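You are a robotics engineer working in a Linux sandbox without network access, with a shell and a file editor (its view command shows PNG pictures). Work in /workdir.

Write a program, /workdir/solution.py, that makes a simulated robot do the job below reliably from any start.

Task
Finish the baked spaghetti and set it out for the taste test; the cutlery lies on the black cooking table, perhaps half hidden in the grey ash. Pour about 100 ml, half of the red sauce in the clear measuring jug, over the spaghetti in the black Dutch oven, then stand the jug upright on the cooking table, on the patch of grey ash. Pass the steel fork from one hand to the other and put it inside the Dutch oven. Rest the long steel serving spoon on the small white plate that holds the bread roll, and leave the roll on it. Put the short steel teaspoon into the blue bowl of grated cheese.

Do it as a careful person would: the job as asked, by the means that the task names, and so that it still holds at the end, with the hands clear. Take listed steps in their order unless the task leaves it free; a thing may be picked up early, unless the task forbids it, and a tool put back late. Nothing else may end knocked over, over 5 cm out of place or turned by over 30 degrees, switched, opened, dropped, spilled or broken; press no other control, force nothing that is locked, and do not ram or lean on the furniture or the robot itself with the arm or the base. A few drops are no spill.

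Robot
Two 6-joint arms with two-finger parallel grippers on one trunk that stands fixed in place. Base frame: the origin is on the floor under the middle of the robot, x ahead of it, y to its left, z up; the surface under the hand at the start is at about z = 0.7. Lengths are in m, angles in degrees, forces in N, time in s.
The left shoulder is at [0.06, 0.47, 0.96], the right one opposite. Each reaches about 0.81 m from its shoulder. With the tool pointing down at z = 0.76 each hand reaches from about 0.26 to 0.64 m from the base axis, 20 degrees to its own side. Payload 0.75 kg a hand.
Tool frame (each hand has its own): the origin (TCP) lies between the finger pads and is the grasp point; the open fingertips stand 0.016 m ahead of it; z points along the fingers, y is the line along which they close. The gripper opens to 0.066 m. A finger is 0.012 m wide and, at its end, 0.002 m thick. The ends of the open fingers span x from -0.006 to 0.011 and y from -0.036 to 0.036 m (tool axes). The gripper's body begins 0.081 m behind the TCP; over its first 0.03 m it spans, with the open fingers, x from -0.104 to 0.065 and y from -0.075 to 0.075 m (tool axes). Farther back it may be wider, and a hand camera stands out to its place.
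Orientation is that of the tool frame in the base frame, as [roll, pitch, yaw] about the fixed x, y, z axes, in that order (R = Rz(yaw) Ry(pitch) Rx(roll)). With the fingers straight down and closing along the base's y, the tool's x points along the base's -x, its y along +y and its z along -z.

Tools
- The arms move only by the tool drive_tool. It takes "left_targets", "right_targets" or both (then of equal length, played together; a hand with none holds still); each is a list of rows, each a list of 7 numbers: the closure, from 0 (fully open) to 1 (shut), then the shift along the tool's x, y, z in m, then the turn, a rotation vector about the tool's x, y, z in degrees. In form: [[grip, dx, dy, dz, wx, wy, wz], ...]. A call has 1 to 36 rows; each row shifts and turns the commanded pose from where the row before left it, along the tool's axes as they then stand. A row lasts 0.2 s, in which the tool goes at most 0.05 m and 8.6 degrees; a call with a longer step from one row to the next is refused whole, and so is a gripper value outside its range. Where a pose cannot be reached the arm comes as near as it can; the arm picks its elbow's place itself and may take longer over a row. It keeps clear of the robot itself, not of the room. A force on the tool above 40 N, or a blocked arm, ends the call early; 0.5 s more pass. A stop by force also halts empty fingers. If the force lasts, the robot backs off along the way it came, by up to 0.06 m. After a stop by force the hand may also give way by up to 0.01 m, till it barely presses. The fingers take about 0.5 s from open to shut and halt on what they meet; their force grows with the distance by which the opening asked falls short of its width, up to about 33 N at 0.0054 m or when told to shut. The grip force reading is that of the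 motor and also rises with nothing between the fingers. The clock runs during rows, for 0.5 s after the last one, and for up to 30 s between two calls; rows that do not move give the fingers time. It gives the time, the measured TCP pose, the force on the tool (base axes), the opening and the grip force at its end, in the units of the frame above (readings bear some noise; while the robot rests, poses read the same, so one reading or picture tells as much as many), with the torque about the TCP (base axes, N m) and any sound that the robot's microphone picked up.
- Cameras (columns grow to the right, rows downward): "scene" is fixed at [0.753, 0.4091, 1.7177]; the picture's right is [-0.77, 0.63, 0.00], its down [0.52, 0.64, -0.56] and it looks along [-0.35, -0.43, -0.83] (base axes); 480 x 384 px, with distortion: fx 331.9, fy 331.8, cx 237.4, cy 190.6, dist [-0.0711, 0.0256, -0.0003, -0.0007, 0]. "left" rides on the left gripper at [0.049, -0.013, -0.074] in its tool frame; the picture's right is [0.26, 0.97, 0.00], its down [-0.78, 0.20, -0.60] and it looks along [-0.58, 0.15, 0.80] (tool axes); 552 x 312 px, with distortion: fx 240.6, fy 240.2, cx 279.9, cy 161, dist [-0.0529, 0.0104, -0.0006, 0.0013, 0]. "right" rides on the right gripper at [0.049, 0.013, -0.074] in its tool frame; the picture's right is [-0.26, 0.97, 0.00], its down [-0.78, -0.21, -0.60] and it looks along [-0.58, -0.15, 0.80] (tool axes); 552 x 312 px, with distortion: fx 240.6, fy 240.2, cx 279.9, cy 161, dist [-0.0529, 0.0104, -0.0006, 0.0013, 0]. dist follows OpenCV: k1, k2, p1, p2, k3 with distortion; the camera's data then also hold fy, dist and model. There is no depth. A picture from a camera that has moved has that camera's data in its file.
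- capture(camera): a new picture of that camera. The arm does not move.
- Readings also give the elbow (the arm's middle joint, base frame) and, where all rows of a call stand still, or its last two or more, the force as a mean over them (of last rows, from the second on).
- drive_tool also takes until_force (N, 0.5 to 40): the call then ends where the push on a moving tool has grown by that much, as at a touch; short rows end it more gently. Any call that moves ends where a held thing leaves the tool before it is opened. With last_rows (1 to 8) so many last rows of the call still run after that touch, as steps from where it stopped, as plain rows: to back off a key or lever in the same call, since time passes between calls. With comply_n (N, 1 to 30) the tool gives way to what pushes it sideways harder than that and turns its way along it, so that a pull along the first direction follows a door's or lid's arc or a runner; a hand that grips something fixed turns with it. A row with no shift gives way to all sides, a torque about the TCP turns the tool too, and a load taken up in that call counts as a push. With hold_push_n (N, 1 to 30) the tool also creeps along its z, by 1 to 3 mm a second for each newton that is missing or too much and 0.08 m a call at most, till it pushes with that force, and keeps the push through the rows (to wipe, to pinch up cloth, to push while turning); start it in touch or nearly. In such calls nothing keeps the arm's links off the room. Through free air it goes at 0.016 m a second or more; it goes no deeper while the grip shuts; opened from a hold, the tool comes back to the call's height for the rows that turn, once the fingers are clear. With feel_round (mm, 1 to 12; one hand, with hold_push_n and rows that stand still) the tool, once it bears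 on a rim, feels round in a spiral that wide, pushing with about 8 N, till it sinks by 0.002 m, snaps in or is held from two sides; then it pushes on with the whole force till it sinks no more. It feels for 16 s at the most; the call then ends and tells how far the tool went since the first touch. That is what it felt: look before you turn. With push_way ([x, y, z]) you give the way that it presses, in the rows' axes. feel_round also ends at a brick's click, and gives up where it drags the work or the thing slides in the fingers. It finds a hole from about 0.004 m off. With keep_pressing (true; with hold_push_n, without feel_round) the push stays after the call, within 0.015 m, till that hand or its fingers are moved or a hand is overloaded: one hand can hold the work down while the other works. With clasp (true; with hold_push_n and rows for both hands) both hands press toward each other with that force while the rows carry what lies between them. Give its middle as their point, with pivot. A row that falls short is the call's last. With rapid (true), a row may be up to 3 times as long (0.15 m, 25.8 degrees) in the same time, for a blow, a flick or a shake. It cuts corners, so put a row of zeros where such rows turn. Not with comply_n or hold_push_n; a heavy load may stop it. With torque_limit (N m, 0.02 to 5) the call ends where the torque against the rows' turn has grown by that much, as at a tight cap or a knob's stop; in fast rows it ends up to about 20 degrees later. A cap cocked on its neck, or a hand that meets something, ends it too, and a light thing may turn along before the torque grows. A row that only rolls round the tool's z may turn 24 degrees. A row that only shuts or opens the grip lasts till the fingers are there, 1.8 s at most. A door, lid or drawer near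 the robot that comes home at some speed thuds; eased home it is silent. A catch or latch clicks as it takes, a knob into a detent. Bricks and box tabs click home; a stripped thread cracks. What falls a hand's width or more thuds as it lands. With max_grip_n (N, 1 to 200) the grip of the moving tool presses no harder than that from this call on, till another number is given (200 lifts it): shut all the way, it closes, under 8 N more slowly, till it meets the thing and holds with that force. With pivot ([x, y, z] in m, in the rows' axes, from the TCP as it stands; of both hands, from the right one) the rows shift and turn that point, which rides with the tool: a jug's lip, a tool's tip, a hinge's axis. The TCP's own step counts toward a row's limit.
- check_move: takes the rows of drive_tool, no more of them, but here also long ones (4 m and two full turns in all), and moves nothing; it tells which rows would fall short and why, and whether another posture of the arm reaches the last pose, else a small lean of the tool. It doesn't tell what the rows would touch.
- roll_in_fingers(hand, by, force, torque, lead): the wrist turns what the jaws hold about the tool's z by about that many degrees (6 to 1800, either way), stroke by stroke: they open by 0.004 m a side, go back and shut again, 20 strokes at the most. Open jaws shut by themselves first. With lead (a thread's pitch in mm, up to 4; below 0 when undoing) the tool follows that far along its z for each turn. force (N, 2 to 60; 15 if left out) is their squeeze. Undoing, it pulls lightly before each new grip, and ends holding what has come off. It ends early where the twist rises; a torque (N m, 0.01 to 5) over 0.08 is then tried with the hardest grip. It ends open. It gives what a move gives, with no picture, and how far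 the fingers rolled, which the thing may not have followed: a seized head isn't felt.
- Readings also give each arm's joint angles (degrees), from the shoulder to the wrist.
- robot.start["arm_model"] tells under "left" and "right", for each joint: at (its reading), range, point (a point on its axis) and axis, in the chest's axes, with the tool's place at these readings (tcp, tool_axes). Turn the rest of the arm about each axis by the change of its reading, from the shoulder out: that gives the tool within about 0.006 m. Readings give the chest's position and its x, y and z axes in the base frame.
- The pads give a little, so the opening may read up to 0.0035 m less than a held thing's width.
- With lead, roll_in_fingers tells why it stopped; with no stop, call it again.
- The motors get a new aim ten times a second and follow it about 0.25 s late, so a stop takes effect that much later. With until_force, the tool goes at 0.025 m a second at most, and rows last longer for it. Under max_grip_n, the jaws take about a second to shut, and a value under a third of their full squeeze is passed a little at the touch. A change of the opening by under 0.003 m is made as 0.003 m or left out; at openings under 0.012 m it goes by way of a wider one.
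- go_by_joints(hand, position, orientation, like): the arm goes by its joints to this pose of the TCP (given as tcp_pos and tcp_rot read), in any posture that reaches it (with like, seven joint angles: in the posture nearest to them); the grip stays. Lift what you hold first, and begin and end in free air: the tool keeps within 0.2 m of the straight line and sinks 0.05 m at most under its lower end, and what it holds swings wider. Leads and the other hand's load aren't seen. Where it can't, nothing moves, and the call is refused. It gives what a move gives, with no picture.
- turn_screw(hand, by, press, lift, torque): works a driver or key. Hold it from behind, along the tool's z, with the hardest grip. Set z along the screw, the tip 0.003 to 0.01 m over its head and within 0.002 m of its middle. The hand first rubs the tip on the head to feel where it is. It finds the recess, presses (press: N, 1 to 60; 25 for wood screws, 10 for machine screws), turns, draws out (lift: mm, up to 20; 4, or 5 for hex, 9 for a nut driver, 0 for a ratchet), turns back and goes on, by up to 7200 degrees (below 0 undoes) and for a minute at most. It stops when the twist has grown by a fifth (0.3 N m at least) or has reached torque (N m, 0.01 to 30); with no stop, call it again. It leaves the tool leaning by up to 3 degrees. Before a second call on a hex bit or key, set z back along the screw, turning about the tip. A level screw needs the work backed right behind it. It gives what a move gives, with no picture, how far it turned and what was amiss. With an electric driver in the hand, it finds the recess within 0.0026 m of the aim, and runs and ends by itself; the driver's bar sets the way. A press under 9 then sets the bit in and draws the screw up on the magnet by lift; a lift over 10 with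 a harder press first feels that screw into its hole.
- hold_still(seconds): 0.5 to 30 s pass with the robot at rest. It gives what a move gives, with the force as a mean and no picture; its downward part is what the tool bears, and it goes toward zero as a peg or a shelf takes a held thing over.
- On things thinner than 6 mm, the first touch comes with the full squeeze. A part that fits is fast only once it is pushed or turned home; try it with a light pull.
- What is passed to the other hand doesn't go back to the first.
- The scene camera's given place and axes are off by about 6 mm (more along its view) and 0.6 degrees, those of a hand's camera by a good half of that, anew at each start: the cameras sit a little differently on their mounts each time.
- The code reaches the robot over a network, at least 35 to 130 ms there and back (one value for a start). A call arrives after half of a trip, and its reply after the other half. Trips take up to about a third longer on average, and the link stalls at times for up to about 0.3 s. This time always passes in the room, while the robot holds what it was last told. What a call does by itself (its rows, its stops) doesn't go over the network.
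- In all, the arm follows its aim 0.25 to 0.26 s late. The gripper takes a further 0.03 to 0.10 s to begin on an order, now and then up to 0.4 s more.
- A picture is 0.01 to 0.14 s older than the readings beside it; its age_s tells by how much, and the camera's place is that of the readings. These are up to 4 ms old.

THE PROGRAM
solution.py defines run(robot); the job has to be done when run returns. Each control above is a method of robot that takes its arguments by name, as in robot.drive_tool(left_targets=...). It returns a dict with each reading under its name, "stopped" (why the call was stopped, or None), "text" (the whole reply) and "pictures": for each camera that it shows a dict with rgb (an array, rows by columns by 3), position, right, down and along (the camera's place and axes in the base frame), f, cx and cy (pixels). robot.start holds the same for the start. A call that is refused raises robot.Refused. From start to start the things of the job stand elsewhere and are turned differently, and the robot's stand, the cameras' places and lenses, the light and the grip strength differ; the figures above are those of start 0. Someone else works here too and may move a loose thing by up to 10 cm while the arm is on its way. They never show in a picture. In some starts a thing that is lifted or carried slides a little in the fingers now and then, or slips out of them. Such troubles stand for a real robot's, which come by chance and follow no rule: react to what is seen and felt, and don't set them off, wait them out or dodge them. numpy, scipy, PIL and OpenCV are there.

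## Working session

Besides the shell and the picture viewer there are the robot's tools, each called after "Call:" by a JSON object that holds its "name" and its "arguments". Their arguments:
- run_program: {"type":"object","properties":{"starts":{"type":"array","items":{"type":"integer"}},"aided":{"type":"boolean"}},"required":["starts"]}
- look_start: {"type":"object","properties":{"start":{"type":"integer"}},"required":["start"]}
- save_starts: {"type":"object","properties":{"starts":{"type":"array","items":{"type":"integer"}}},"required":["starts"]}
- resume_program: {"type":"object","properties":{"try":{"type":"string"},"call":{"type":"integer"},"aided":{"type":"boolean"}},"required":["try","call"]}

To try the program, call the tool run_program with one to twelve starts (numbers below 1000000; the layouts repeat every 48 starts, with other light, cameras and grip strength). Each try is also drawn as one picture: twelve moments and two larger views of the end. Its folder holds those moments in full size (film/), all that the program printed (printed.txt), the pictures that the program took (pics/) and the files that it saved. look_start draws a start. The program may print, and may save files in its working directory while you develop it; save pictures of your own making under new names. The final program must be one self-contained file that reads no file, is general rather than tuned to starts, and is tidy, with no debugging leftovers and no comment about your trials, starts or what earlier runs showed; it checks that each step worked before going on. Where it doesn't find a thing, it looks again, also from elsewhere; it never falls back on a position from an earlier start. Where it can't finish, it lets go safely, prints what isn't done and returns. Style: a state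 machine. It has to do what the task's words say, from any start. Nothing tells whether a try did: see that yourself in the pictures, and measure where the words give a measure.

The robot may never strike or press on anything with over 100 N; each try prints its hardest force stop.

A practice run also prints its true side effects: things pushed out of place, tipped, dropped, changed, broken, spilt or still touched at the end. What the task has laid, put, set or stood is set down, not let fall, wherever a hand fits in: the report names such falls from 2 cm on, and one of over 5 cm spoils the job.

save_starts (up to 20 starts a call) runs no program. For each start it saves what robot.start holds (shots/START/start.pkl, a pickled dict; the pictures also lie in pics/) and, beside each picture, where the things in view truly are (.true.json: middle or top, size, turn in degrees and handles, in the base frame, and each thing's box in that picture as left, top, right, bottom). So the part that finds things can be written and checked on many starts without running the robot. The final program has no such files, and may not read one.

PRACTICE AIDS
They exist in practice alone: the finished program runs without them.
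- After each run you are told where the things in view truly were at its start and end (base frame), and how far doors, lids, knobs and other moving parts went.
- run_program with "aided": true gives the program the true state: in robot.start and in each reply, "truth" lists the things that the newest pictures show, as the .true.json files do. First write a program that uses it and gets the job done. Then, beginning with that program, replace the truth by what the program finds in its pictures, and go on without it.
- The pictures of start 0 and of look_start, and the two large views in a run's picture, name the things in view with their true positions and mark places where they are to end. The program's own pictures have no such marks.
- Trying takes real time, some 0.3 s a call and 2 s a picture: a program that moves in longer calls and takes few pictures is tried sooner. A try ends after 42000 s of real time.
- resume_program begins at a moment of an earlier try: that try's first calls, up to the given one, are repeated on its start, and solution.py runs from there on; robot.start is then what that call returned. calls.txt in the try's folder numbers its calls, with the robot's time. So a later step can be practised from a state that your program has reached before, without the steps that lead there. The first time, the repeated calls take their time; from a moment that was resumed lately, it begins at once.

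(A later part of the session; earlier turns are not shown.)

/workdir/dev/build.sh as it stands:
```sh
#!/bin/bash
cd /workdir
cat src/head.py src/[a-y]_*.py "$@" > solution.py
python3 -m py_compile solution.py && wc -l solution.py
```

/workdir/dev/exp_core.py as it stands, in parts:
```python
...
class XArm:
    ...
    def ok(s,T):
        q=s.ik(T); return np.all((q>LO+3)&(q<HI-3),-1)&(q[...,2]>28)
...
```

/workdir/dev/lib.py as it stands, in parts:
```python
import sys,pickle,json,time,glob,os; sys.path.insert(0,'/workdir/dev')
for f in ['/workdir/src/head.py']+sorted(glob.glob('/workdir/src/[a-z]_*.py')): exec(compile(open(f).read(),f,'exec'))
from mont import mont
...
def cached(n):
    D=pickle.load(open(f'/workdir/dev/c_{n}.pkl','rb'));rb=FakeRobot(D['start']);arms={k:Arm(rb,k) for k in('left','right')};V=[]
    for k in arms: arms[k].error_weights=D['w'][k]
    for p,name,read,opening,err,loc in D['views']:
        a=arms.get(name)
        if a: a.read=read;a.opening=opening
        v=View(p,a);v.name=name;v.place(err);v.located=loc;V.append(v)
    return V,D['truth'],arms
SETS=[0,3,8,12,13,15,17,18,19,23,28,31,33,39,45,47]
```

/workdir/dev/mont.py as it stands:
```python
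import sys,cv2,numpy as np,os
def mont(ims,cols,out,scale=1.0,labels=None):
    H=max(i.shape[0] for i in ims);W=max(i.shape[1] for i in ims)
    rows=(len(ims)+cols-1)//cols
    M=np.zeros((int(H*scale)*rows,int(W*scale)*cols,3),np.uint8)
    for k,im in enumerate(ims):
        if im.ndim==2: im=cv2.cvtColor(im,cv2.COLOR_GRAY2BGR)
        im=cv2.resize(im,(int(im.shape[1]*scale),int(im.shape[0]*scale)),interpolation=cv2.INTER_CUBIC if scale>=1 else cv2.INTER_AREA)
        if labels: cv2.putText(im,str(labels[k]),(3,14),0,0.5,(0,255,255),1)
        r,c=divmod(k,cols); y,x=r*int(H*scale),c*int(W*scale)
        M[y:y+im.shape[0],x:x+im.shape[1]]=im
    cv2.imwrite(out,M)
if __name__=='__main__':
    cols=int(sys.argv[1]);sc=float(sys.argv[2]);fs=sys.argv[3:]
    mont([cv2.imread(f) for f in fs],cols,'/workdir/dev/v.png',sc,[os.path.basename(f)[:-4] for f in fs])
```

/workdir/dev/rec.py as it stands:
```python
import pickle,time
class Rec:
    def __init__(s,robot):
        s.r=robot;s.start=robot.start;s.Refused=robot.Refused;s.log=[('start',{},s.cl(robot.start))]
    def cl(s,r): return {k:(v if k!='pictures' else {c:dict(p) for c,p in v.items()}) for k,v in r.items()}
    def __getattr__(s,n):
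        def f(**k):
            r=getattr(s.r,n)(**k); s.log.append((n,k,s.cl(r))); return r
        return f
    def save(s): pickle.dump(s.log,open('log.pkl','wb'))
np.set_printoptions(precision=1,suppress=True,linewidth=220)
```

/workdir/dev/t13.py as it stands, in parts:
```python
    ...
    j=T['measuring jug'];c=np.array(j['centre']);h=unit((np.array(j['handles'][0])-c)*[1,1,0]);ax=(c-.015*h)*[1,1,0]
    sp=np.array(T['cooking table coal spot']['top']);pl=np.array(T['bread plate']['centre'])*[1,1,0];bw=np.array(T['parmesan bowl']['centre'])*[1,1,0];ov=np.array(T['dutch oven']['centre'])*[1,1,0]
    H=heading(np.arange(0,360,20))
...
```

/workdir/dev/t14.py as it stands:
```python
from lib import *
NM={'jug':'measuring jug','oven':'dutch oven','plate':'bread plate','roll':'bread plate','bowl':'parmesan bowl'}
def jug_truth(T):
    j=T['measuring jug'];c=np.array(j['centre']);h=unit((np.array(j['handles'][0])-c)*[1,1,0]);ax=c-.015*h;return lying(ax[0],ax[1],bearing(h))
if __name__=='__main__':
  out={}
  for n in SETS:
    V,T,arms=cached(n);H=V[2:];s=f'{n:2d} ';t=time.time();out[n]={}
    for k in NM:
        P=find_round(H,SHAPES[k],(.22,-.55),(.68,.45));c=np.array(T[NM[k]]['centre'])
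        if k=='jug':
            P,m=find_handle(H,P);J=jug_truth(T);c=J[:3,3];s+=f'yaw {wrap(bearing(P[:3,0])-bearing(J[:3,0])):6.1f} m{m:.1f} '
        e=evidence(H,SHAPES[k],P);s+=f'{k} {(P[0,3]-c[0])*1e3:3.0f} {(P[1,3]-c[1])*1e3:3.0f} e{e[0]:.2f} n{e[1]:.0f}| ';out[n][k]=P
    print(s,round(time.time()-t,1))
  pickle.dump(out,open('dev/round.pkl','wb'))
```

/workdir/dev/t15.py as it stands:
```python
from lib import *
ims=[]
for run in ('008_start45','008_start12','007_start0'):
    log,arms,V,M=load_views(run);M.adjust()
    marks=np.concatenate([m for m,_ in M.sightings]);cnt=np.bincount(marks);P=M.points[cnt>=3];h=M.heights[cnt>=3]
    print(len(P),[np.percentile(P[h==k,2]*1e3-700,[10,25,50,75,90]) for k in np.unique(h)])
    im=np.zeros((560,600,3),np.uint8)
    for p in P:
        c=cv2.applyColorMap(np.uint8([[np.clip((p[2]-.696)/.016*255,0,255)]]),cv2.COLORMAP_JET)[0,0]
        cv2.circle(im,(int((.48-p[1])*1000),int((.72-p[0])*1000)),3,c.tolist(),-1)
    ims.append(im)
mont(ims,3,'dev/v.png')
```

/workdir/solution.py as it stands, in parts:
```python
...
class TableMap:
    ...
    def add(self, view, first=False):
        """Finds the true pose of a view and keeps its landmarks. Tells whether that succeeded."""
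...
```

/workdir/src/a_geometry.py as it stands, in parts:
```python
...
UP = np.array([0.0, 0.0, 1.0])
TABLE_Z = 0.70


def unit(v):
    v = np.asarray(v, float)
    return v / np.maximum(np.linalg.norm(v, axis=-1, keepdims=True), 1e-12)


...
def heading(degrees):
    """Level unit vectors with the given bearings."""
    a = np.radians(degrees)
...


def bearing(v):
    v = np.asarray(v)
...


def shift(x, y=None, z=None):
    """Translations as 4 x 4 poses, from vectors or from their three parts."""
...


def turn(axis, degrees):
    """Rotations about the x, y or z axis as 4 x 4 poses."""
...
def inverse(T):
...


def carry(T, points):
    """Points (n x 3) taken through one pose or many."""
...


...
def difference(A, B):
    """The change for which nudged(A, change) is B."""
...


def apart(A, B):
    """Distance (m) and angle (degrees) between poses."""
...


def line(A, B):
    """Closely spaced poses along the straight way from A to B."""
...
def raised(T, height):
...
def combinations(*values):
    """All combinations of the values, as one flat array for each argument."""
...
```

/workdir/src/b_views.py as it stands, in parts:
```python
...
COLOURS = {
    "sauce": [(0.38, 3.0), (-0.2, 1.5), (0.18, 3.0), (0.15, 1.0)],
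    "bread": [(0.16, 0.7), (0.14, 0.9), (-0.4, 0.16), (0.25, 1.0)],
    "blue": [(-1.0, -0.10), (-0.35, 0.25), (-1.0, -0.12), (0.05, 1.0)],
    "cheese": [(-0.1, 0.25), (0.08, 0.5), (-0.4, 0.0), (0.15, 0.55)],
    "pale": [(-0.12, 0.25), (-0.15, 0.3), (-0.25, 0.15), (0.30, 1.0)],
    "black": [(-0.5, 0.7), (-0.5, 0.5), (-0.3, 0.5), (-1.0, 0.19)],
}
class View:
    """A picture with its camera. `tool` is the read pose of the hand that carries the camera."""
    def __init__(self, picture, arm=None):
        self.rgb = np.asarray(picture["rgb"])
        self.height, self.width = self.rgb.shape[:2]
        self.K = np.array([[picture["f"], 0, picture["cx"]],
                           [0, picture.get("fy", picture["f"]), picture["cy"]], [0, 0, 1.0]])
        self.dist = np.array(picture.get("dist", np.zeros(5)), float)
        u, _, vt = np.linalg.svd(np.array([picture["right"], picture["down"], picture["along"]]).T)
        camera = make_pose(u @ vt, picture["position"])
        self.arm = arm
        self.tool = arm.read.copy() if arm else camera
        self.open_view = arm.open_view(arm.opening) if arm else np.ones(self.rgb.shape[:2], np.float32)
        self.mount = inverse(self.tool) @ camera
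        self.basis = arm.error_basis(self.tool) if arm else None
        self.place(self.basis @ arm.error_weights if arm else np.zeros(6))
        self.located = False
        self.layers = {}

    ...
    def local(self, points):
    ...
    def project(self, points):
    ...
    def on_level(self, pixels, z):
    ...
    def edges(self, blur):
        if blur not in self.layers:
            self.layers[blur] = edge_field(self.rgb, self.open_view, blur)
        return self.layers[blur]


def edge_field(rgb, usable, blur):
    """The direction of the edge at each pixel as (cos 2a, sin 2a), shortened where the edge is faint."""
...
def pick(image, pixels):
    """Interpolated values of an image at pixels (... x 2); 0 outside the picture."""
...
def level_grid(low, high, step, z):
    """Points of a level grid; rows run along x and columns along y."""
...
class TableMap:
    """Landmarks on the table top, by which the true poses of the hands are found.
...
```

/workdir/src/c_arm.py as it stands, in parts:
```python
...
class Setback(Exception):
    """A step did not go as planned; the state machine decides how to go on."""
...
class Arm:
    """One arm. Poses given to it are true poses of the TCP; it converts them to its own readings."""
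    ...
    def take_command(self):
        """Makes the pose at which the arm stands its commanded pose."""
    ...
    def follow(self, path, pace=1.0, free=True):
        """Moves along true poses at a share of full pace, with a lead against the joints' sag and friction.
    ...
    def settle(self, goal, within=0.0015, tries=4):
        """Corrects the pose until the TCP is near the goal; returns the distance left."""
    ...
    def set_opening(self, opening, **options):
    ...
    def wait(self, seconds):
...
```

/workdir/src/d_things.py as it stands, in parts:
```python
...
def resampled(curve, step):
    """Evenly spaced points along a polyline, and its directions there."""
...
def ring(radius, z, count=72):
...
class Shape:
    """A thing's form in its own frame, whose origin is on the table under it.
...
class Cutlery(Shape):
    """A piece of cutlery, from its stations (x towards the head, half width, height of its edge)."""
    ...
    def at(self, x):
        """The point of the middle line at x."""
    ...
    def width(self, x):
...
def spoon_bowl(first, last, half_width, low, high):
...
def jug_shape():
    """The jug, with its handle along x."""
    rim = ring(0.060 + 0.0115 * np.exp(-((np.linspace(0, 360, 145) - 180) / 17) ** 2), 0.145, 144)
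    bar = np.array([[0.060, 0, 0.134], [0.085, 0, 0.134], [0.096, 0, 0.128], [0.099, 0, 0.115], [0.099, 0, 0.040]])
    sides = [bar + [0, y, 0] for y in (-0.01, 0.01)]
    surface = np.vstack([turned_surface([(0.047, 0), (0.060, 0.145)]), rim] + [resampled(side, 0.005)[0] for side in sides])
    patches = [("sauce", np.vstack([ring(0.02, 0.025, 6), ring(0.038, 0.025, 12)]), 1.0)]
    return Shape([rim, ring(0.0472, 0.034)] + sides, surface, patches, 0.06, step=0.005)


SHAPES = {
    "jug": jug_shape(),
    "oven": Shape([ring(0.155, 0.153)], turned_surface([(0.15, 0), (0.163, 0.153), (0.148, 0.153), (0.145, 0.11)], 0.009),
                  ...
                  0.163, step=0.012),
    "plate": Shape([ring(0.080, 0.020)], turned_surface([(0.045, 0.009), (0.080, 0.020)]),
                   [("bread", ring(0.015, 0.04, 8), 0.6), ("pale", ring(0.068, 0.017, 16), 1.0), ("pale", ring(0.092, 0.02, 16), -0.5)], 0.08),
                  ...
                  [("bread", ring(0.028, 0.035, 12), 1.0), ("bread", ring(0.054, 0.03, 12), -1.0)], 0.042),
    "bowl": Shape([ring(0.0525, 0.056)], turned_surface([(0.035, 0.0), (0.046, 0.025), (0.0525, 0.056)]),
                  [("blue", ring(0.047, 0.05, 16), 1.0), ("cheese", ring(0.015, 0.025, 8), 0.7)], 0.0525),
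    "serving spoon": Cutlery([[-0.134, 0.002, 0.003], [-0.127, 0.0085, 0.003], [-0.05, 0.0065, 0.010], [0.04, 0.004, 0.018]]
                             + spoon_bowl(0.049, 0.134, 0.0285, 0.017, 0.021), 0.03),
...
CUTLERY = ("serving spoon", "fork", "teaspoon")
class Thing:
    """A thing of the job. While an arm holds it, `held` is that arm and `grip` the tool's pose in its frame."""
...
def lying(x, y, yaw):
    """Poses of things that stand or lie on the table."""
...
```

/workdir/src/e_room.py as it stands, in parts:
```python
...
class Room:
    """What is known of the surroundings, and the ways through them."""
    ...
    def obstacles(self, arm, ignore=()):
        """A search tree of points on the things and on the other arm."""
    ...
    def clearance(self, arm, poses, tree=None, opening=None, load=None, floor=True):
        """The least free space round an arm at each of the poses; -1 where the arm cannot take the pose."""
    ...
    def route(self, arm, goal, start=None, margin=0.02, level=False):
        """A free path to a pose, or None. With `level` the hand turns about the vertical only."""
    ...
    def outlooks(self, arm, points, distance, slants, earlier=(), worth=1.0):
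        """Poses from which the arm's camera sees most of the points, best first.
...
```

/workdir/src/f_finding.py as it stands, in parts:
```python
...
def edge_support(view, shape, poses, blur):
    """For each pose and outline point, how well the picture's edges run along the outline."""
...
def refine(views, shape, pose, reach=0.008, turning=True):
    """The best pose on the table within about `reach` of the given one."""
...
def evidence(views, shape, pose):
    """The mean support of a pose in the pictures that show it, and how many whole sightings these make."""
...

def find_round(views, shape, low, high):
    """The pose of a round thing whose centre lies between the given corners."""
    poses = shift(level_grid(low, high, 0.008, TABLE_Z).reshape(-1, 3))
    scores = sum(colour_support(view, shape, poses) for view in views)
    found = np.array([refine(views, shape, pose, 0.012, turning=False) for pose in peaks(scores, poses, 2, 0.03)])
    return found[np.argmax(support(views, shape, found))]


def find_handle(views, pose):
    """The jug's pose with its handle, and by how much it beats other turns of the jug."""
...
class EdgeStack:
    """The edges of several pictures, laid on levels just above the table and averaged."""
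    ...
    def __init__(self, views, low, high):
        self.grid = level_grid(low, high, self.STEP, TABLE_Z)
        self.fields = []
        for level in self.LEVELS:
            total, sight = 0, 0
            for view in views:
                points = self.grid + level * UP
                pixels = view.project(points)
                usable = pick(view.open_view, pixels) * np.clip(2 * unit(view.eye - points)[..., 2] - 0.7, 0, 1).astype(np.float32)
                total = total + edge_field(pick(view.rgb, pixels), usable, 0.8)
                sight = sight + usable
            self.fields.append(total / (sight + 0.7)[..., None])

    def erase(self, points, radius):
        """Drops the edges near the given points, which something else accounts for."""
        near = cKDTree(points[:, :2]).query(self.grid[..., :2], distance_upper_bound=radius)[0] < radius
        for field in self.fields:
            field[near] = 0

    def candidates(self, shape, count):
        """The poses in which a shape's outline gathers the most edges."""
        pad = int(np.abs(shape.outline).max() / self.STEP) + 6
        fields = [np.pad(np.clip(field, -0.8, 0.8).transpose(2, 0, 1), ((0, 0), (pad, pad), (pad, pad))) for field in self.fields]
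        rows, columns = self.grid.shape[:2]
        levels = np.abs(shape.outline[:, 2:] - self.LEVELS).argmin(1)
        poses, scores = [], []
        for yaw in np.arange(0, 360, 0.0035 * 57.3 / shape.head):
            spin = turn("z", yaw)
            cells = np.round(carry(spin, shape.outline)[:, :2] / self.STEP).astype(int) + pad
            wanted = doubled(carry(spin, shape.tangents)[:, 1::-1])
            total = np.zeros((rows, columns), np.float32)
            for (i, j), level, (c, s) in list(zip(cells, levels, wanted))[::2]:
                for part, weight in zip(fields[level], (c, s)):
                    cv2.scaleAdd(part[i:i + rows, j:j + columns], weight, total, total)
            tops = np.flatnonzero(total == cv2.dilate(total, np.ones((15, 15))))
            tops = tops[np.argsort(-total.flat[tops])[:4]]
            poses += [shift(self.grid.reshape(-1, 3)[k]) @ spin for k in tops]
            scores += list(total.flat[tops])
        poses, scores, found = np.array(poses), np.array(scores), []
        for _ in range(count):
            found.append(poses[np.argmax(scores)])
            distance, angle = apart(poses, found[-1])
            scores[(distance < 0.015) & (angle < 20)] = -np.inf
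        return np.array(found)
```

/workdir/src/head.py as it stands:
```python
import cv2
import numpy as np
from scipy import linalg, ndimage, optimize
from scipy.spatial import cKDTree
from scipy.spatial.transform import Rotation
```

View /workdir/dev/v.png

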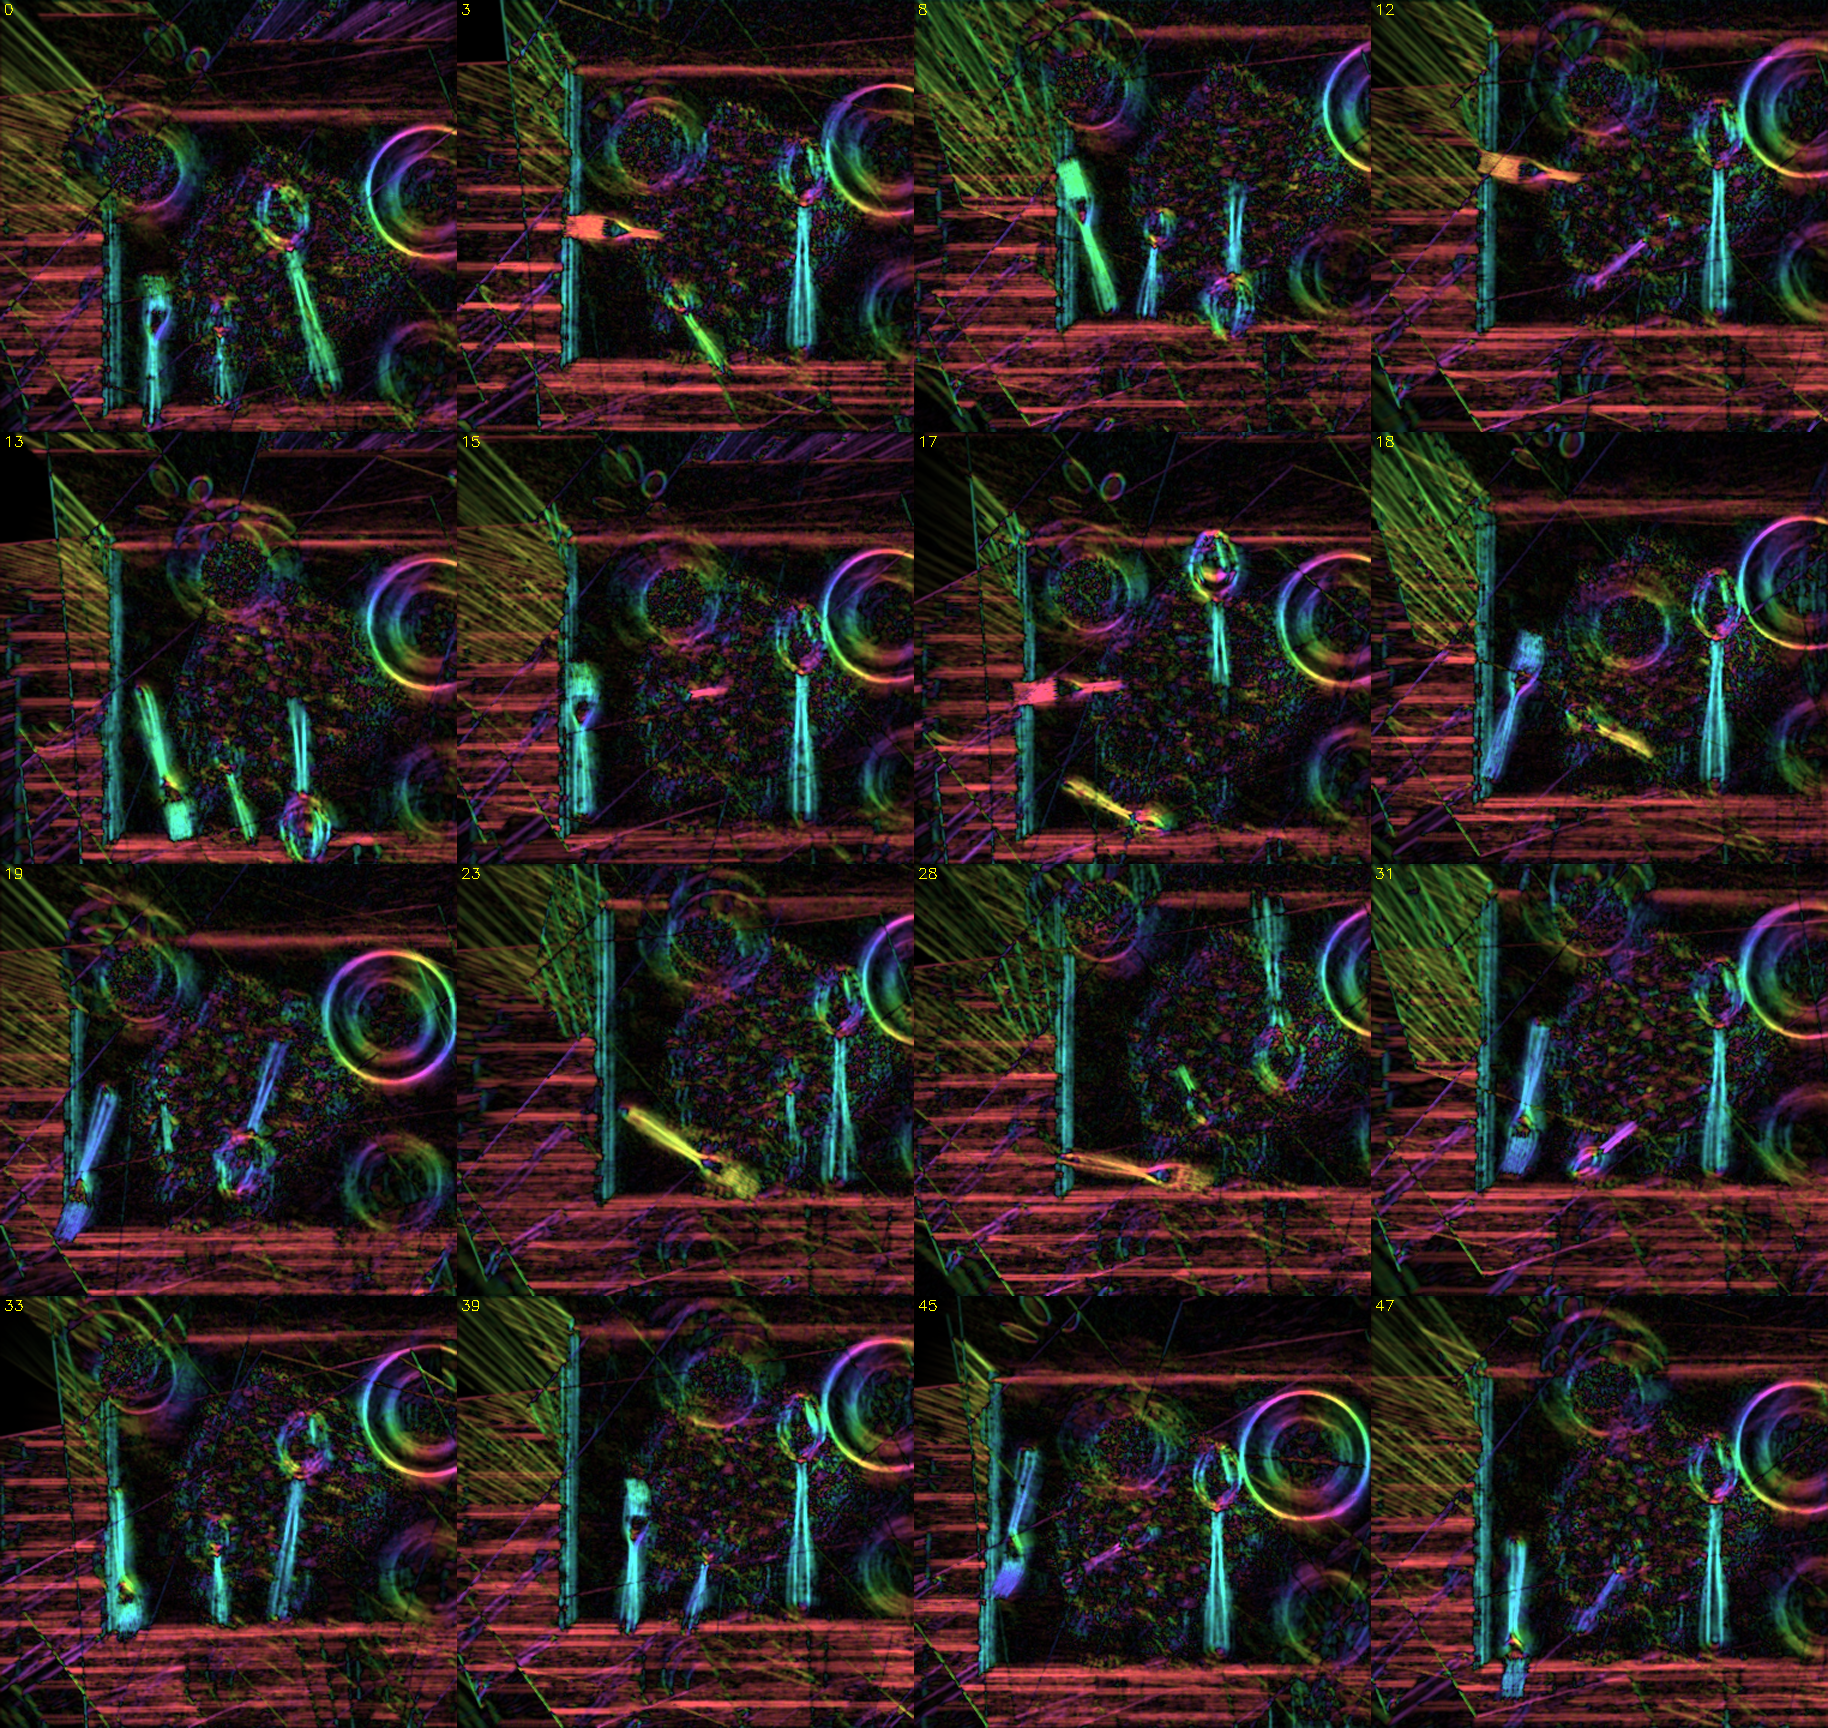

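```bash
cd /workdir && rm dev/t15.py
python3 - <<'EOF'
p='/workdir/src/b_views.py';s=open(p).read()
s=s.replace('''    "black":''','''    "slate": [(-0.4, -0.02), (-0.35, 0.15), (-0.25, 0.15), (0.05, 0.45)],
    "black":''')
s=s.replace('''        self.mount = inverse(self.tool) @ camera
''','''        self.uncluttered = self.open_view
        self.mount = inverse(self.tool) @ camera
''')
s=s.replace('''edge_field(self.rgb, self.open_view, blur)
        return self.layers[blur]
''','''edge_field(self.rgb, self.uncluttered, blur)
        return self.layers[blur]

    def without(self, clouds, table=None):
        """This view less the edges of known things (clouds of points) and of all that is not within the table's border."""
        mask = np.ones(self.rgb.shape[:2], np.uint8)
        for cloud in clouds:
            cloud = cloud[self.local(cloud)[:, 2] > 0.03]
            if len(cloud):
                cv2.fillConvexPoly(mask, cv2.convexHull(self.project(cloud).astype(np.int32)), 0)
        if table is not None:
            pixels = np.stack(np.meshgrid(np.arange(0, self.width, 2), np.arange(0, self.height, 2)), -1)
            spots = carry(inverse(table), self.on_level(pixels + 0.5, TABLE_Z)).reshape(pixels.shape[:2] + (3,))
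            inside = (spots[..., 0] > 0.006) & (spots[..., 0] < TABLE_DEPTH - 0.008) & (spots[..., 1] < -0.006)
            mask &= cv2.resize(inside.astype(np.uint8), (self.width, self.height), interpolation=cv2.INTER_NEAREST)
        other = copy.copy(self)
        other.uncluttered = self.open_view * cv2.erode(mask, np.ones((5, 5)))
        other.layers = {key: layer for key, layer in self.layers.items() if key in COLOURS}
        return other
''')
open(p,'w').write(s)
p='/workdir/src/head.py';s=open(p).read()
s='import copy\n\n'+s
open(p,'w').write(s)
p='/workdir/src/a_geometry.py';s=open(p).read()
s=s.replace('TABLE_Z = 0.70\n','TABLE_Z, TABLE_DEPTH = 0.70, 0.39\n')
open(p,'w').write(s)
p='/workdir/src/d_things.py';s=open(p).read()
s=s.replace('''SHAPES = {
''','''def table_shape():
    """The left end of the table, from its near left corner."""
    def border(inset):
        return np.array([[inset, -0.42, 0], [inset, -inset, 0], [TABLE_DEPTH - 0.03, -inset, 0]])

    patches = [("slate", resampled(border(inset), 0.02)[0], weight) for inset, weight in ((0.018, 1.0), (-0.012, -1.0))]
    return Shape([border(0.0), border(0.005)], border(0.0), patches, step=0.015)


SHAPES = {
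    "table": table_shape(),
''')
open(p,'w').write(s)
p='/workdir/src/f_finding.py';s=open(p).read()
s=s.replace('''def find_round(views, shape, low, high):
    """The pose of a round thing whose centre lies between the given corners."""''','''def find_by_colour(views, shape, low, high):
    """The pose of a thing whose origin lies between the given corners."""''')
s=s.replace('''0.012, turning=False)''','''0.012, not shape.radius)''')
i=s.index('    def erase(');j=s.index('    def candidates(')
s=s[:i]+s[j:]
s=s.replace('''                usable = pick(view.open_view, pixels) * np.clip(2 * unit(view.eye - points)[..., 2] - 0.7, 0, 1).astype(np.float32)
                total = total + edge_field(pick(view.rgb, pixels), usable, 0.8)
                sight = sight + usable
''','''                steep = np.clip(2 * unit(view.eye - points)[..., 2] - 0.7, 0, 1).astype(np.float32)
                total = total + edge_field(pick(view.rgb, pixels), steep * pick(view.uncluttered, pixels), 0.8)
                sight = sight + steep * pick(view.open_view, pixels)
''')
s+='''
def hulls(thing):
    """Clouds of points whose convex hulls together cover what is opaque of a thing."""
    points = thing.points()
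    x, _, z = thing.shape.surface.T
    if thing.name == "jug":
        return [points[(z < 0.045) & (x < 0.06)]]
    if thing.name in CUTLERY:
        return [points[x < 0.3 * thing.shape.head], points[x > 0.25 * thing.shape.head]]
    return [points]

'''
open(p,'w').write(s)
EOF
sed -i 's/find_round/find_by_colour/' dev/t14.py
cat > dev/t16.py <<'EOF'
from lib import *
RD=pickle.load(open('dev/round.pkl','rb'))
def cut_truth(T,k,n):
    t=T[k];off=np.mean([RD[n][a][:2,3]-np.array(T[b]['centre'][:2]) for a,b in(('plate','bread plate'),('bowl','parmesan bowl'))],0)
    return lying(t['centre'][0]+off[0],t['centre'][1]+off[1],t['yaw'])
if __name__=='__main__':
  out={};ims=[]
  for n in SETS:
    V,T,arms=cached(n);H=[v for v in V[2:] if v.located];t=time.time();s=f'{n:2d} ';out[n]={}
    tb=find_by_colour(H,SHAPES['table'],(.17,.30),(.36,.52));sp=T['cooking table coal spot']['top'];s+=f"tb {(tb[0,3]-sp[0])*1e3:.0f} {(tb[1,3]-sp[1])*1e3:.0f} {bearing(tb[:3,0]):4.1f} e{evidence(H,SHAPES['table'],tb)[0]:.2f}";out[n]['table']=tb
    cl=[h for k in ('plate','bowl','jug') for h in hulls(Thing(k,RD[n][k]))]
    for k in CUTLERY:
        W=[v.without(cl,tb) for v in H];E=EdgeStack(W,(tb[0,3],-.03),(tb[0,3]+.39,tb[1,3]))
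        sh=SHAPES[k];C=E.candidates(sh,5);C=np.array([refine(W,sh,c,.003) for c in C]);e=np.array([evidence(W,sh,c)[0] for c in C]);G=cut_truth(T,k,n)
        d,a=apart(C,G);ok=(d<.012)&(a<8);b=e.argmax();G=refine(W,sh,G,.008);out[n][k]=C[b] if ok[b] else G
        s+=f"| {k[-5:]} {'ok ' if ok[b] else 'BAD'} {evidence(W,sh,G)[0]:.2f} {np.flatnonzero(ok)[:1]} vs {e[~ok].max():.2f} {(out[n][k][:2,3]-cut_truth(T,k,n)[:2,3])@G[:2,0]*1e3:3.0f}"
        cl+=hulls(Thing(k,out[n][k]))
    print(s,round(time.time()-t,1))
  pickle.dump(out,open('dev/cut.pkl','wb'))
EOF
python3 dev/t16.py
cat > dev/t17.py <<'EOF'
from lib import *
CU=pickle.load(open('dev/cut.pkl','rb'));RD=pickle.load(open('dev/round.pkl','rb'))
D={n:[v for v in cached(n)[0][2:] if v.located] for n in SETS}
class S: pass
for k in CUTLERY:
    sh=SHAPES[k];xs=np.linspace(sh.tail+.006,sh.head-.005,17);line_=[]
    for x in xs:
        w0=sh.width(x)/2;z0=sh.at(x)[2];dw,dz=combinations(np.arange(-.003,.0031,.0005),np.arange(-.006,.0061,.001))
        tx=unit([.002,(sh.width(x+.001)-sh.width(x-.001))/2,0]);s=S();pts=[];tg=[]
        for side in(1,-1):
            for dx in(-.002,.002): pts.append(np.c_[x+dx+0*dw,side*(w0+dw+dx*tx[1]/tx[0]),z0+dz]);tg.append(np.tile(tx*[1,side,1],(len(dw),1)))
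        s.outline=np.vstack(pts);s.tangents=np.vstack(tg)
        tot=sum(edge_support(v,s,CU[n][k],.6) for n in SETS for v in D[n]).reshape(4,-1).sum(0);b=tot.argmax()
        line_.append(f'{x*1e3:.0f}:({(w0+dw[b])*1e3:.1f},{(z0+dz[b])*1e3:.0f})')
    print(k,*line_)
for k,r0,z0,span in (('plate',.08,.02,.005),('bowl',.0525,.056,.005),('jug',.06,.145,.005),('roll',.04,.028,.01)):
    dr,dz=combinations(np.linspace(-span,span,21),np.linspace(-span,span,11));s=S();a=np.arange(-120,121,15.)
    s.outline=(heading(a)[None]*(r0+dr)[:,None,None]+UP*(z0+dz)[:,None,None]).reshape(-1,3);s.tangents=np.tile(heading(a+90),(len(dr),1))
    tot=sum(edge_support(v,s,RD[n][k],.6) for n in SETS for v in D[n]).reshape(len(dr),-1).sum(1);b=tot.argmax();print(k,round(r0+dr[b],4),round(z0+dz[b],4))
EOF
python3 dev/t17.py
```

```text
 0 tb -206 230  0.4 e0.83| spoon ok  0.80 [0] vs 0.38   3| fork ok  0.64 [0] vs 0.42   0| spoon ok  0.57 [0] vs 0.34  -0 4.7
 3 tb -196 228 -0.4 e0.94| spoon ok  0.93 [0] vs 0.46   2| fork ok  0.54 [0] vs 0.46  -2| spoon ok  0.64 [0] vs 0.43   1 4.8
 8 tb -197 230 -0.1 e0.72| spoon ok  0.58 [0] vs 0.40   4| fork ok  0.66 [0] vs 0.52   1| spoon ok  0.71 [0] vs 0.42  -1 4.6
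12 tb -201 226 -0.3 e0.94| spoon ok  0.82 [0] vs 0.44   3| fork ok  0.41 [0] vs 0.35  -1| spoon ok  0.54 [0] vs 0.35  -2 5.0
13 tb -204 230  0.2 e0.79| spoon ok  0.55 [0] vs 0.51   6| fork ok  0.79 [0] vs 0.58   1| spoon ok  0.60 [0] vs 0.41  -1 4.8
15 tb -196 231  0.3 e0.82| spoon ok  0.84 [0] vs 0.39   2| fork ok  0.52 [0] vs 0.38  -3| spoon ok  0.35 [0] vs 0.26  -1 4.6
17 tb -197 231  0.1 e0.84| spoon ok  0.54 [0] vs 0.35   6| fork ok  0.37 [0] vs 0.33   2| spoon ok  0.65 [0] vs 0.36  -2 4.9
18 tb -200 230 -0.4 e0.92| spoon ok  0.86 [0] vs 0.40   2| fork ok  0.65 [0] vs 0.42   1| spoon ok  0.58 [0] vs 0.37   0 4.6
19 tb -204 230  0.1 e0.80| spoon ok  0.62 [0] vs 0.35   3| fork ok  0.46 [0] vs 0.40  -1| spoon ok  0.38 [0] vs 0.33   0 5.0
23 tb -210 234  0.0 e0.92| spoon ok  0.70 [0] vs 0.38   2| fork ok  0.70 [0] vs 0.45  -1| spoon ok  0.40 [0] vs 0.25  -2 4.8
28 tb -199 230 -0.2 e0.97| spoon ok  0.60 [0] vs 0.36   3| fork ok  0.69 [0] vs 0.42  -2| spoon ok  0.25 [0] vs 0.20  -2 4.2
31 tb -200 228 -0.5 e0.84| spoon ok  0.76 [0] vs 0.46   1| fork ok  0.82 [0] vs 0.49  -1| spoon ok  0.56 [0] vs 0.39  -0 4.5
33 tb -209 226  0.7 e0.83| spoon ok  0.72 [0] vs 0.37   3| fork ok  0.31 [0] vs 0.27   3| spoon ok  0.69 [0] vs 0.41  -0 4.6
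39 tb -201 230 -0.0 e1.03| spoon ok  0.86 [0] vs 0.46   2| fork ok  0.78 [0] vs 0.53   1| spoon ok  0.53 [0] vs 0.38  -1 4.7
45 tb -207 229 -0.3 e0.98| spoon ok  0.87 [0] vs 0.42   3| fork ok  0.66 [0] vs 0.50   0| spoon ok  0.45 [0] vs 0.24  -1 4.7
47 tb -202 230  0.2 e0.99| spoon ok  0.81 [0] vs 0.40   4| fork ok  0.66 [0] vs 0.53  -1| spoon ok  0.47 [0] vs 0.31   0 4.9
serving spoon -128:(9.1,3) -112:(8.6,1) -96:(8.2,2) -80:(7.8,3) -64:(7.4,6) -48:(6.4,8) -32:(6.0,11) -16:(5.0,13) 1:(4.1,14) 17:(3.7,17) 33:(3.7,18) 49:(5.7,17) 65:(21.7,16) 81:(28.1,16) 97:(28.2,16) 113:(22.8,18) 129:(11.9,18)
fork -92:(5.0,2) -80:(5.2,2) -68:(5.0,4) -57:(4.8,5) -46:(4.6,6) -34:(4.4,7) -22:(3.6,9) -11:(3.4,10) 1:(2.7,11) 12:(2.8,12) 23:(6.1,11) 35:(10.4,8) 47:(12.5,5) 58:(9.5,10) 70:(9.6,8) 81:(9.2,10) 92:(9.2,15)
teaspoon -64:(4.5,1) -56:(4.3,2) -48:(4.1,2) -40:(3.4,2) -32:(3.2,5) -24:(3.1,6) -16:(2.9,8) -8:(2.7,8) 1:(2.0,10) 9:(1.8,11) 17:(2.2,12) 25:(3.7,13) 33:(10.1,11) 41:(13.4,11) 49:(14.4,10) 57:(12.2,11) 65:(7.9,12)
plate 0.08 0.019
bowl 0.0525 0.055
jug 0.0595 0.145
roll 0.05 0.038
```

```bash
cd /workdir && python3 - <<'EOF'
p='/workdir/src/d_things.py';s=open(p).read()
i=s.index('    "serving spoon": Cutlery');j=s.index('}\nCUTLERY')
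s=s[:i]+'''    "serving spoon": Cutlery([[-0.134, 0.002, 0.002], [-0.128, 0.009, 0.002], [-0.08, 0.0078, 0.004], [-0.03, 0.006, 0.011],
                              [0.015, 0.0037, 0.017], [0.044, 0.004, 0.018]] + spoon_bowl(0.052, 0.134, 0.0288, 0.016, 0.018), 0.03),
    "fork": Cutlery([[-0.0975, 0.002, 0.002], [-0.093, 0.0052, 0.002], [-0.04, 0.0045, 0.0065], [0.002, 0.0027, 0.011],
                     [0.014, 0.003, 0.012], [0.035, 0.0104, 0.008], [0.048, 0.0125, 0.006], [0.07, 0.012, 0.009],
                     [0.0975, 0.0105, 0.019]], 0.0,
                    [[[0.05, y, 0.006], [0.07, y, 0.009], [0.0975, y, 0.019]] for y in (-0.0065, 0, 0.0065)]),
    "teaspoon": Cutlery([[-0.07, 0.001, 0.001], [-0.066, 0.0045, 0.001], [-0.045, 0.0038, 0.003], [0.005, 0.0019, 0.0105],
                         [0.021, 0.0022, 0.0125]] + spoon_bowl(0.026, 0.069, 0.0145, 0.011, 0.011), 0.008),
'''+s[j:]
s=s.replace('ring(0.060 + 0.0115','ring(0.0595 + 0.012').replace('Shape([ring(0.080, 0.020)]','Shape([ring(0.080, 0.019)]').replace('Shape([ring(0.0525, 0.056)]','Shape([ring(0.0525, 0.055)]')
open(p,'w').write(s)
EOF
cat > src/g_watch.py <<'EOF'
# ------------------------------------------------------------------ looking and moving about

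class Workplace:
    """The arms, the room and the pictures taken so far."""

    def __init__(self, robot):
        self.robot = robot
        self.left, self.right = self.arms = [Arm(robot, name) for name in ("left", "right")]
        self.room = Room(self.arms)
        self.things = self.room.things
        self.map = TableMap(self.arms)
        self.views = []
        self.table = None

    def other(self, arm):
        return self.left if arm is self.right else self.right

    def go(self, arm, goal, level=False, pace=1.0):
        path = self.room.route(arm, goal, level=level)
        if path is None:
            raise Setback(f"the {arm.name} arm has no free way")
        arm.follow(path, pace)

    def park(self, arm):
        rest = shift(0.28, arm.shoulder[1], 1.12) @ turn("y", 180)
        if apart(arm.pose, rest)[0] > 0.03:
            self.go(arm, rest)

    def snap(self, arm):
        """Takes a picture with a hand's camera and finds from where it was taken."""
        view = View(self.robot.capture(camera=arm.name)["pictures"][arm.name], arm)
        self.map.add(view, first=not self.map.views)
        self.views.append(view)
        return view

    def overview(self):
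        return View(self.robot.capture(camera="scene")["pictures"]["scene"])

    def look(self, arm, points, distance, slants, earlier=(), worth=1.0):
        """Goes where the camera sees the points well, and takes a picture."""
        for pose in self.room.outlooks(arm, points, distance, slants, earlier, worth)[:30]:
            path = self.room.route(arm, pose)
            if path is not None:
                arm.follow(path)
                return self.snap(arm)
        raise Setback(f"the {arm.name} hand finds no place to look from")

EOF
cat > dev/exp3.py <<'EOF'
np.set_printoptions(precision=1,suppress=True,linewidth=220)
def run(robot):
    robot=Rec(robot)
    try: exp(robot)
    finally: robot.save()
def quick(robot):
    W=Workplace(robot);L,R=W.arms
    for a in W.arms: a.take_command()
    W.park(R);W.park(L)
    zone=level_grid((.24,-.02),(.64,.40),.04,.705).reshape(-1,3)
    for i in range(3): W.look(L,zone,.36,(0,12,24),W.views)
    W.park(L);n=len(W.views)
    zone=level_grid((.24,-.12),(.56,.22),.04,.72).reshape(-1,3)
    for i in range(3): W.look(R,zone,.36,(0,15,30),W.views[n:])
    zone=level_grid((.28,-.5),(.62,-.15),.04,.82).reshape(-1,3)
    W.look(R,zone,.33,(0,15,30))
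    for k in ('jug','oven','plate','roll','bowl'): W.things[k]=Thing(k,find_by_colour(W.views,SHAPES[k],(.22,-.55),(.68,.45)))
    J=W.things['jug'];J.pose,m=find_handle(W.views,J.pose);print('jug',J.centre*1e3,bearing(J.pose[:3,0]),m)
    W.table=find_by_colour(W.views,SHAPES['table'],(.17,.30),(.36,.52));W.room.wall=W.table[0,3]+.39;W.room.floor=.725
    return W
def jt(robot):
    t=[t for t in robot.capture(camera='scene')['truth'] if t['name']=='measuring jug']
    return {k:t[0].get(k) for k in ('centre','yaw','tilt')} if t else None
def exp(robot):
    W=quick(robot);R=W.right;J=W.things['jug'];print(jt(robot))
    for lean,r,z in ((0,.097,.105),(0,.097,.125),(20,.092,.112),(40,.090,.122),(40,.073,.104),(60,.096,.10)):
        best=None
        for flip in (0,180):
            G=shift(r,0,z)@turn('y',180+lean)@turn('z',flip);T=J.pose@G;pre=T@shift(0,0,-.06)
            c=W.room.clearance(R,np.array([T,pre]),W.room.obstacles(R,('jug',)),.045).min()
            if c>0.005 and (best is None or c>best[0]+.01): best=(c,G,flip)
        if best is None: print(lean,'infeasible');continue
        c,G,flip=best;R.set_opening(.045)
        W.go(R,J.pose@G@shift(0,0,-.06));v=W.snap(R);P=refine([v],J.shape,J.pose,.006);d=difference(J.pose,P);J.pose=refine([v]+W.views[-4:-1],J.shape,J.pose,.006) if lean==0 and z<.11 else P
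        T=J.pose@G;R.follow(line(R.pose,T),.4);e=R.settle(T);W.snap(R)
        R.set_opening(0);w=R.opening;R.follow(line(R.pose,raised(T,.04)),.25,False);R.wait(2);v=W.snap(R);a=jt(robot);h=(R.pose[2,3]-T[2,3])*1e3;R.wait(4);b=jt(robot)
        print(lean,r,z,flip,v.located,'d',d[:2]*1e3,'w',w,'rise',round(h),a,b['tilt'],R.reply['right_force'],R.reply['right_ft_torque'])
        R.follow(line(R.pose,T),.25,False);R.set_opening(.045);R.follow(line(R.pose,T@shift(0,0,-.06)),.4);v=W.snap(R);J.pose=refine([v],J.shape,J.pose,.012)
EOF
dev/build.sh dev/rec.py dev/exp3.py
```

```text
1134 solution.py
```

Call:
{"name": "run_program", "arguments": {"starts": [32], "aided": true}}

```text
start 32: the program crashed; ended at 186 s after 113 calls; force stops 1, the hardest at 42 N; side effects: spaghetti was pushed out of place; spaghetti was pushed out of place; spaghetti was pushed out of place; meatball was pushed out of place; meatball was pushed out of place; meatball was pushed out of place; picture: runs/009_start32/film.png
truly, at the start (base frame, m): measuring jug middle [0.367, -0.041, 0.772], turned -91.0 degrees; dutch oven middle [0.401, -0.379, 0.777], turned -78.0 degrees; cooking table coal spot top [0.45, 0.18, 0.7], turned -90.0 degrees; fork middle [0.442, 0.374, 0.711], turned -2.0 degrees; serving spoon middle [0.41, 0.11, 0.711], turned 0.0 degrees; bread plate middle [0.53, 0.0, 0.71], turned -90.0 degrees; teaspoon middle [0.388, 0.237, 0.707], turned -143.0 degrees; parmesan bowl middle [0.567, 0.271, 0.728], turned 33.0 degrees; cheesy meatball middle [0.321, -0.282, 0.801]; cheesy meatball middle [0.294, -0.303, 0.792]; baked spaghetti serving middle [0.334, -0.286, 0.768]; baked spaghetti serving middle [0.382, -0.269, 0.769]; baked spaghetti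 serving middle [0.44, -0.275, 0.767]; baked spaghetti serving middle [0.301, -0.336, 0.765]; baked spaghetti serving middle [0.371, -0.346, 0.771]; bread roll middle [0.53, 0.0, 0.73]
truly, at the end (base frame, m): measuring jug middle [0.376, 0.062, 0.772], turned 155.0 degrees; dutch oven middle [0.414, -0.371, 0.777], turned -98.0 degrees; cooking table coal spot top [0.45, 0.18, 0.7], turned -90.0 degrees; fork middle [0.442, 0.374, 0.711], turned -2.0 degrees; serving spoon middle [0.413, 0.144, 0.711], turned -16.0 degrees; bread plate middle [0.53, 0.0, 0.71], turned -90.0 degrees; teaspoon middle [0.388, 0.237, 0.707], turned -143.0 degrees; parmesan bowl middle [0.567, 0.271, 0.728], turned 33.0 degrees; cheesy meatball middle [0.374, -0.252, 0.801]; baked spaghetti serving middle [0.384, -0.26, 0.768]; baked spaghetti serving middle [0.435, -0.261, 0.769]; baked spaghetti serving middle [0.335, -0.295, 0.765]; baked spaghetti serving middle [0.398, -0.329, 0.771]; bread roll middle [0.53, 0.0, 0.73]; baked spaghetti serving middle [0.456, -0.354, 0.77]; baked spaghetti serving middle [0.307, -0.36, 0.768]
truly, parts that move: wire bail turns from 0 (shut) to 90 (open) degrees: -0 at the start, -0 to -0 on the way, -0 at the end
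jug [366.9 -26.1 700. ] -91.34163671036144 3.4586534288506683
{'centre': [0.367, -0.041, 0.772], 'yaw': -91.0, 'tilt': 0}
0 0.097 0.105 0 True d [-1.8  2.9] w 0.0218 rise 41 {'centre': [0.364, -0.05, 0.789], 'yaw': -93.0, 'tilt': 19} 20 [6.1, 6.5, -7.5] [-0.31, 0.17, -0.02]
0 0.097 0.125 0 True d [-1.  -0.6] w 0.0218 rise 39 {'centre': [0.364, -0.056, 0.789], 'yaw': -93.0, 'tilt': 19} 20 [1.5, 1.7, -7.6] [0.0, -0.09, 0.05]
20 0.092 0.112 0 False d [ 1.7 -0.4] w 0.0183 rise 35 {'centre': [0.36, -0.056, 0.787], 'yaw': -96.0, 'tilt': 16} 17 [2.1, 2.6, -8.9] [0.07, -0.11, -0.01]
40 0.09 0.122 0 False d [ 2.  -0.1] w 0.0183 rise 35 {'centre': [0.355, -0.067, 0.79], 'yaw': -95.0, 'tilt': 21} 23 [1.0, 2.3, -10.7] [-0.07, -0.11, -0.12]
40 0.073 0.104 0 True d [ 1.3 -0.7] w 0.0 rise 41 {'centre': [0.376, 0.062, 0.772], 'yaw': 155.0, 'tilt': 0} 0 [1.6, 1.6, -7.5] [0.02, -0.18, -0.16]
Traceback (most recent call last):
  File "solution.py", line 1100, in run
    try: exp(robot)
         ~~~^^^^^^^
  File "solution.py", line 1130, in exp
    W.go(R,J.pose@G@shift(0,0,-.06));v=W.snap(R);P=refine([v],J.shape,J.pose,.006);d=difference(J.pose,P);J.pose=refine([v]+W.views[-4:-1],J.shape,J.pose,.006) if lean==0 and z<.11 else P
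    ~~~~^^^^^^^^^^^^^^^^^^^^^^^^^^^^
  File "solution.py", line 1060, in go
    arm.follow(path, pace)
    ~~~~~~~~~~^^^^^^^^^^^^
  File "solution.py", line 618, in follow
    self.send(np.array(commands[1:]))
    ~~~~~~~~~^^^^^^^^^^^^^^^^^^^^^^^^
  File "solution.py", line 592, in send
    raise Setback(f"the {self.name} arm was held up ({reply['stopped'] or 'out of reach'})")
<run_path>.Setback: the right arm was held up (stopped in row 25 (right hand): the force on the tool passed its limit at 42 N (the readings are from after the stop); the commanded pose is now the measured one)
```

```bash
cd /workdir
ls runs/009_start32/pics | grep png | tr '\n' ' '; f=$(ls runs/009_start32/pics/*right.png | tail -n 20 | sed -n '1,4p;9,12p;13,20p'); python3 dev/mont.py 4 0.8 $f
```

```text
000_left.png 000_right.png 000_scene.png 008_left.png 011_left.png 013_left.png 017_right.png 020_right.png 022_right.png 025_right.png 026_scene.png 029_right.png 036_right.png 041_right.png 043_scene.png 045_scene.png 050_right.png 053_right.png 056_right.png 061_right.png 062_scene.png 064_scene.png 069_right.png 072_right.png 075_right.png 080_right.png 081_scene.png 083_scene.png 087_right.png 091_right.png 096_right.png 100_right.png 101_scene.png 103_scene.png 107_right.png 111_right.png 118_right.png 122_right.png 123_scene.png 125_scene.png 129_right.png 
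```

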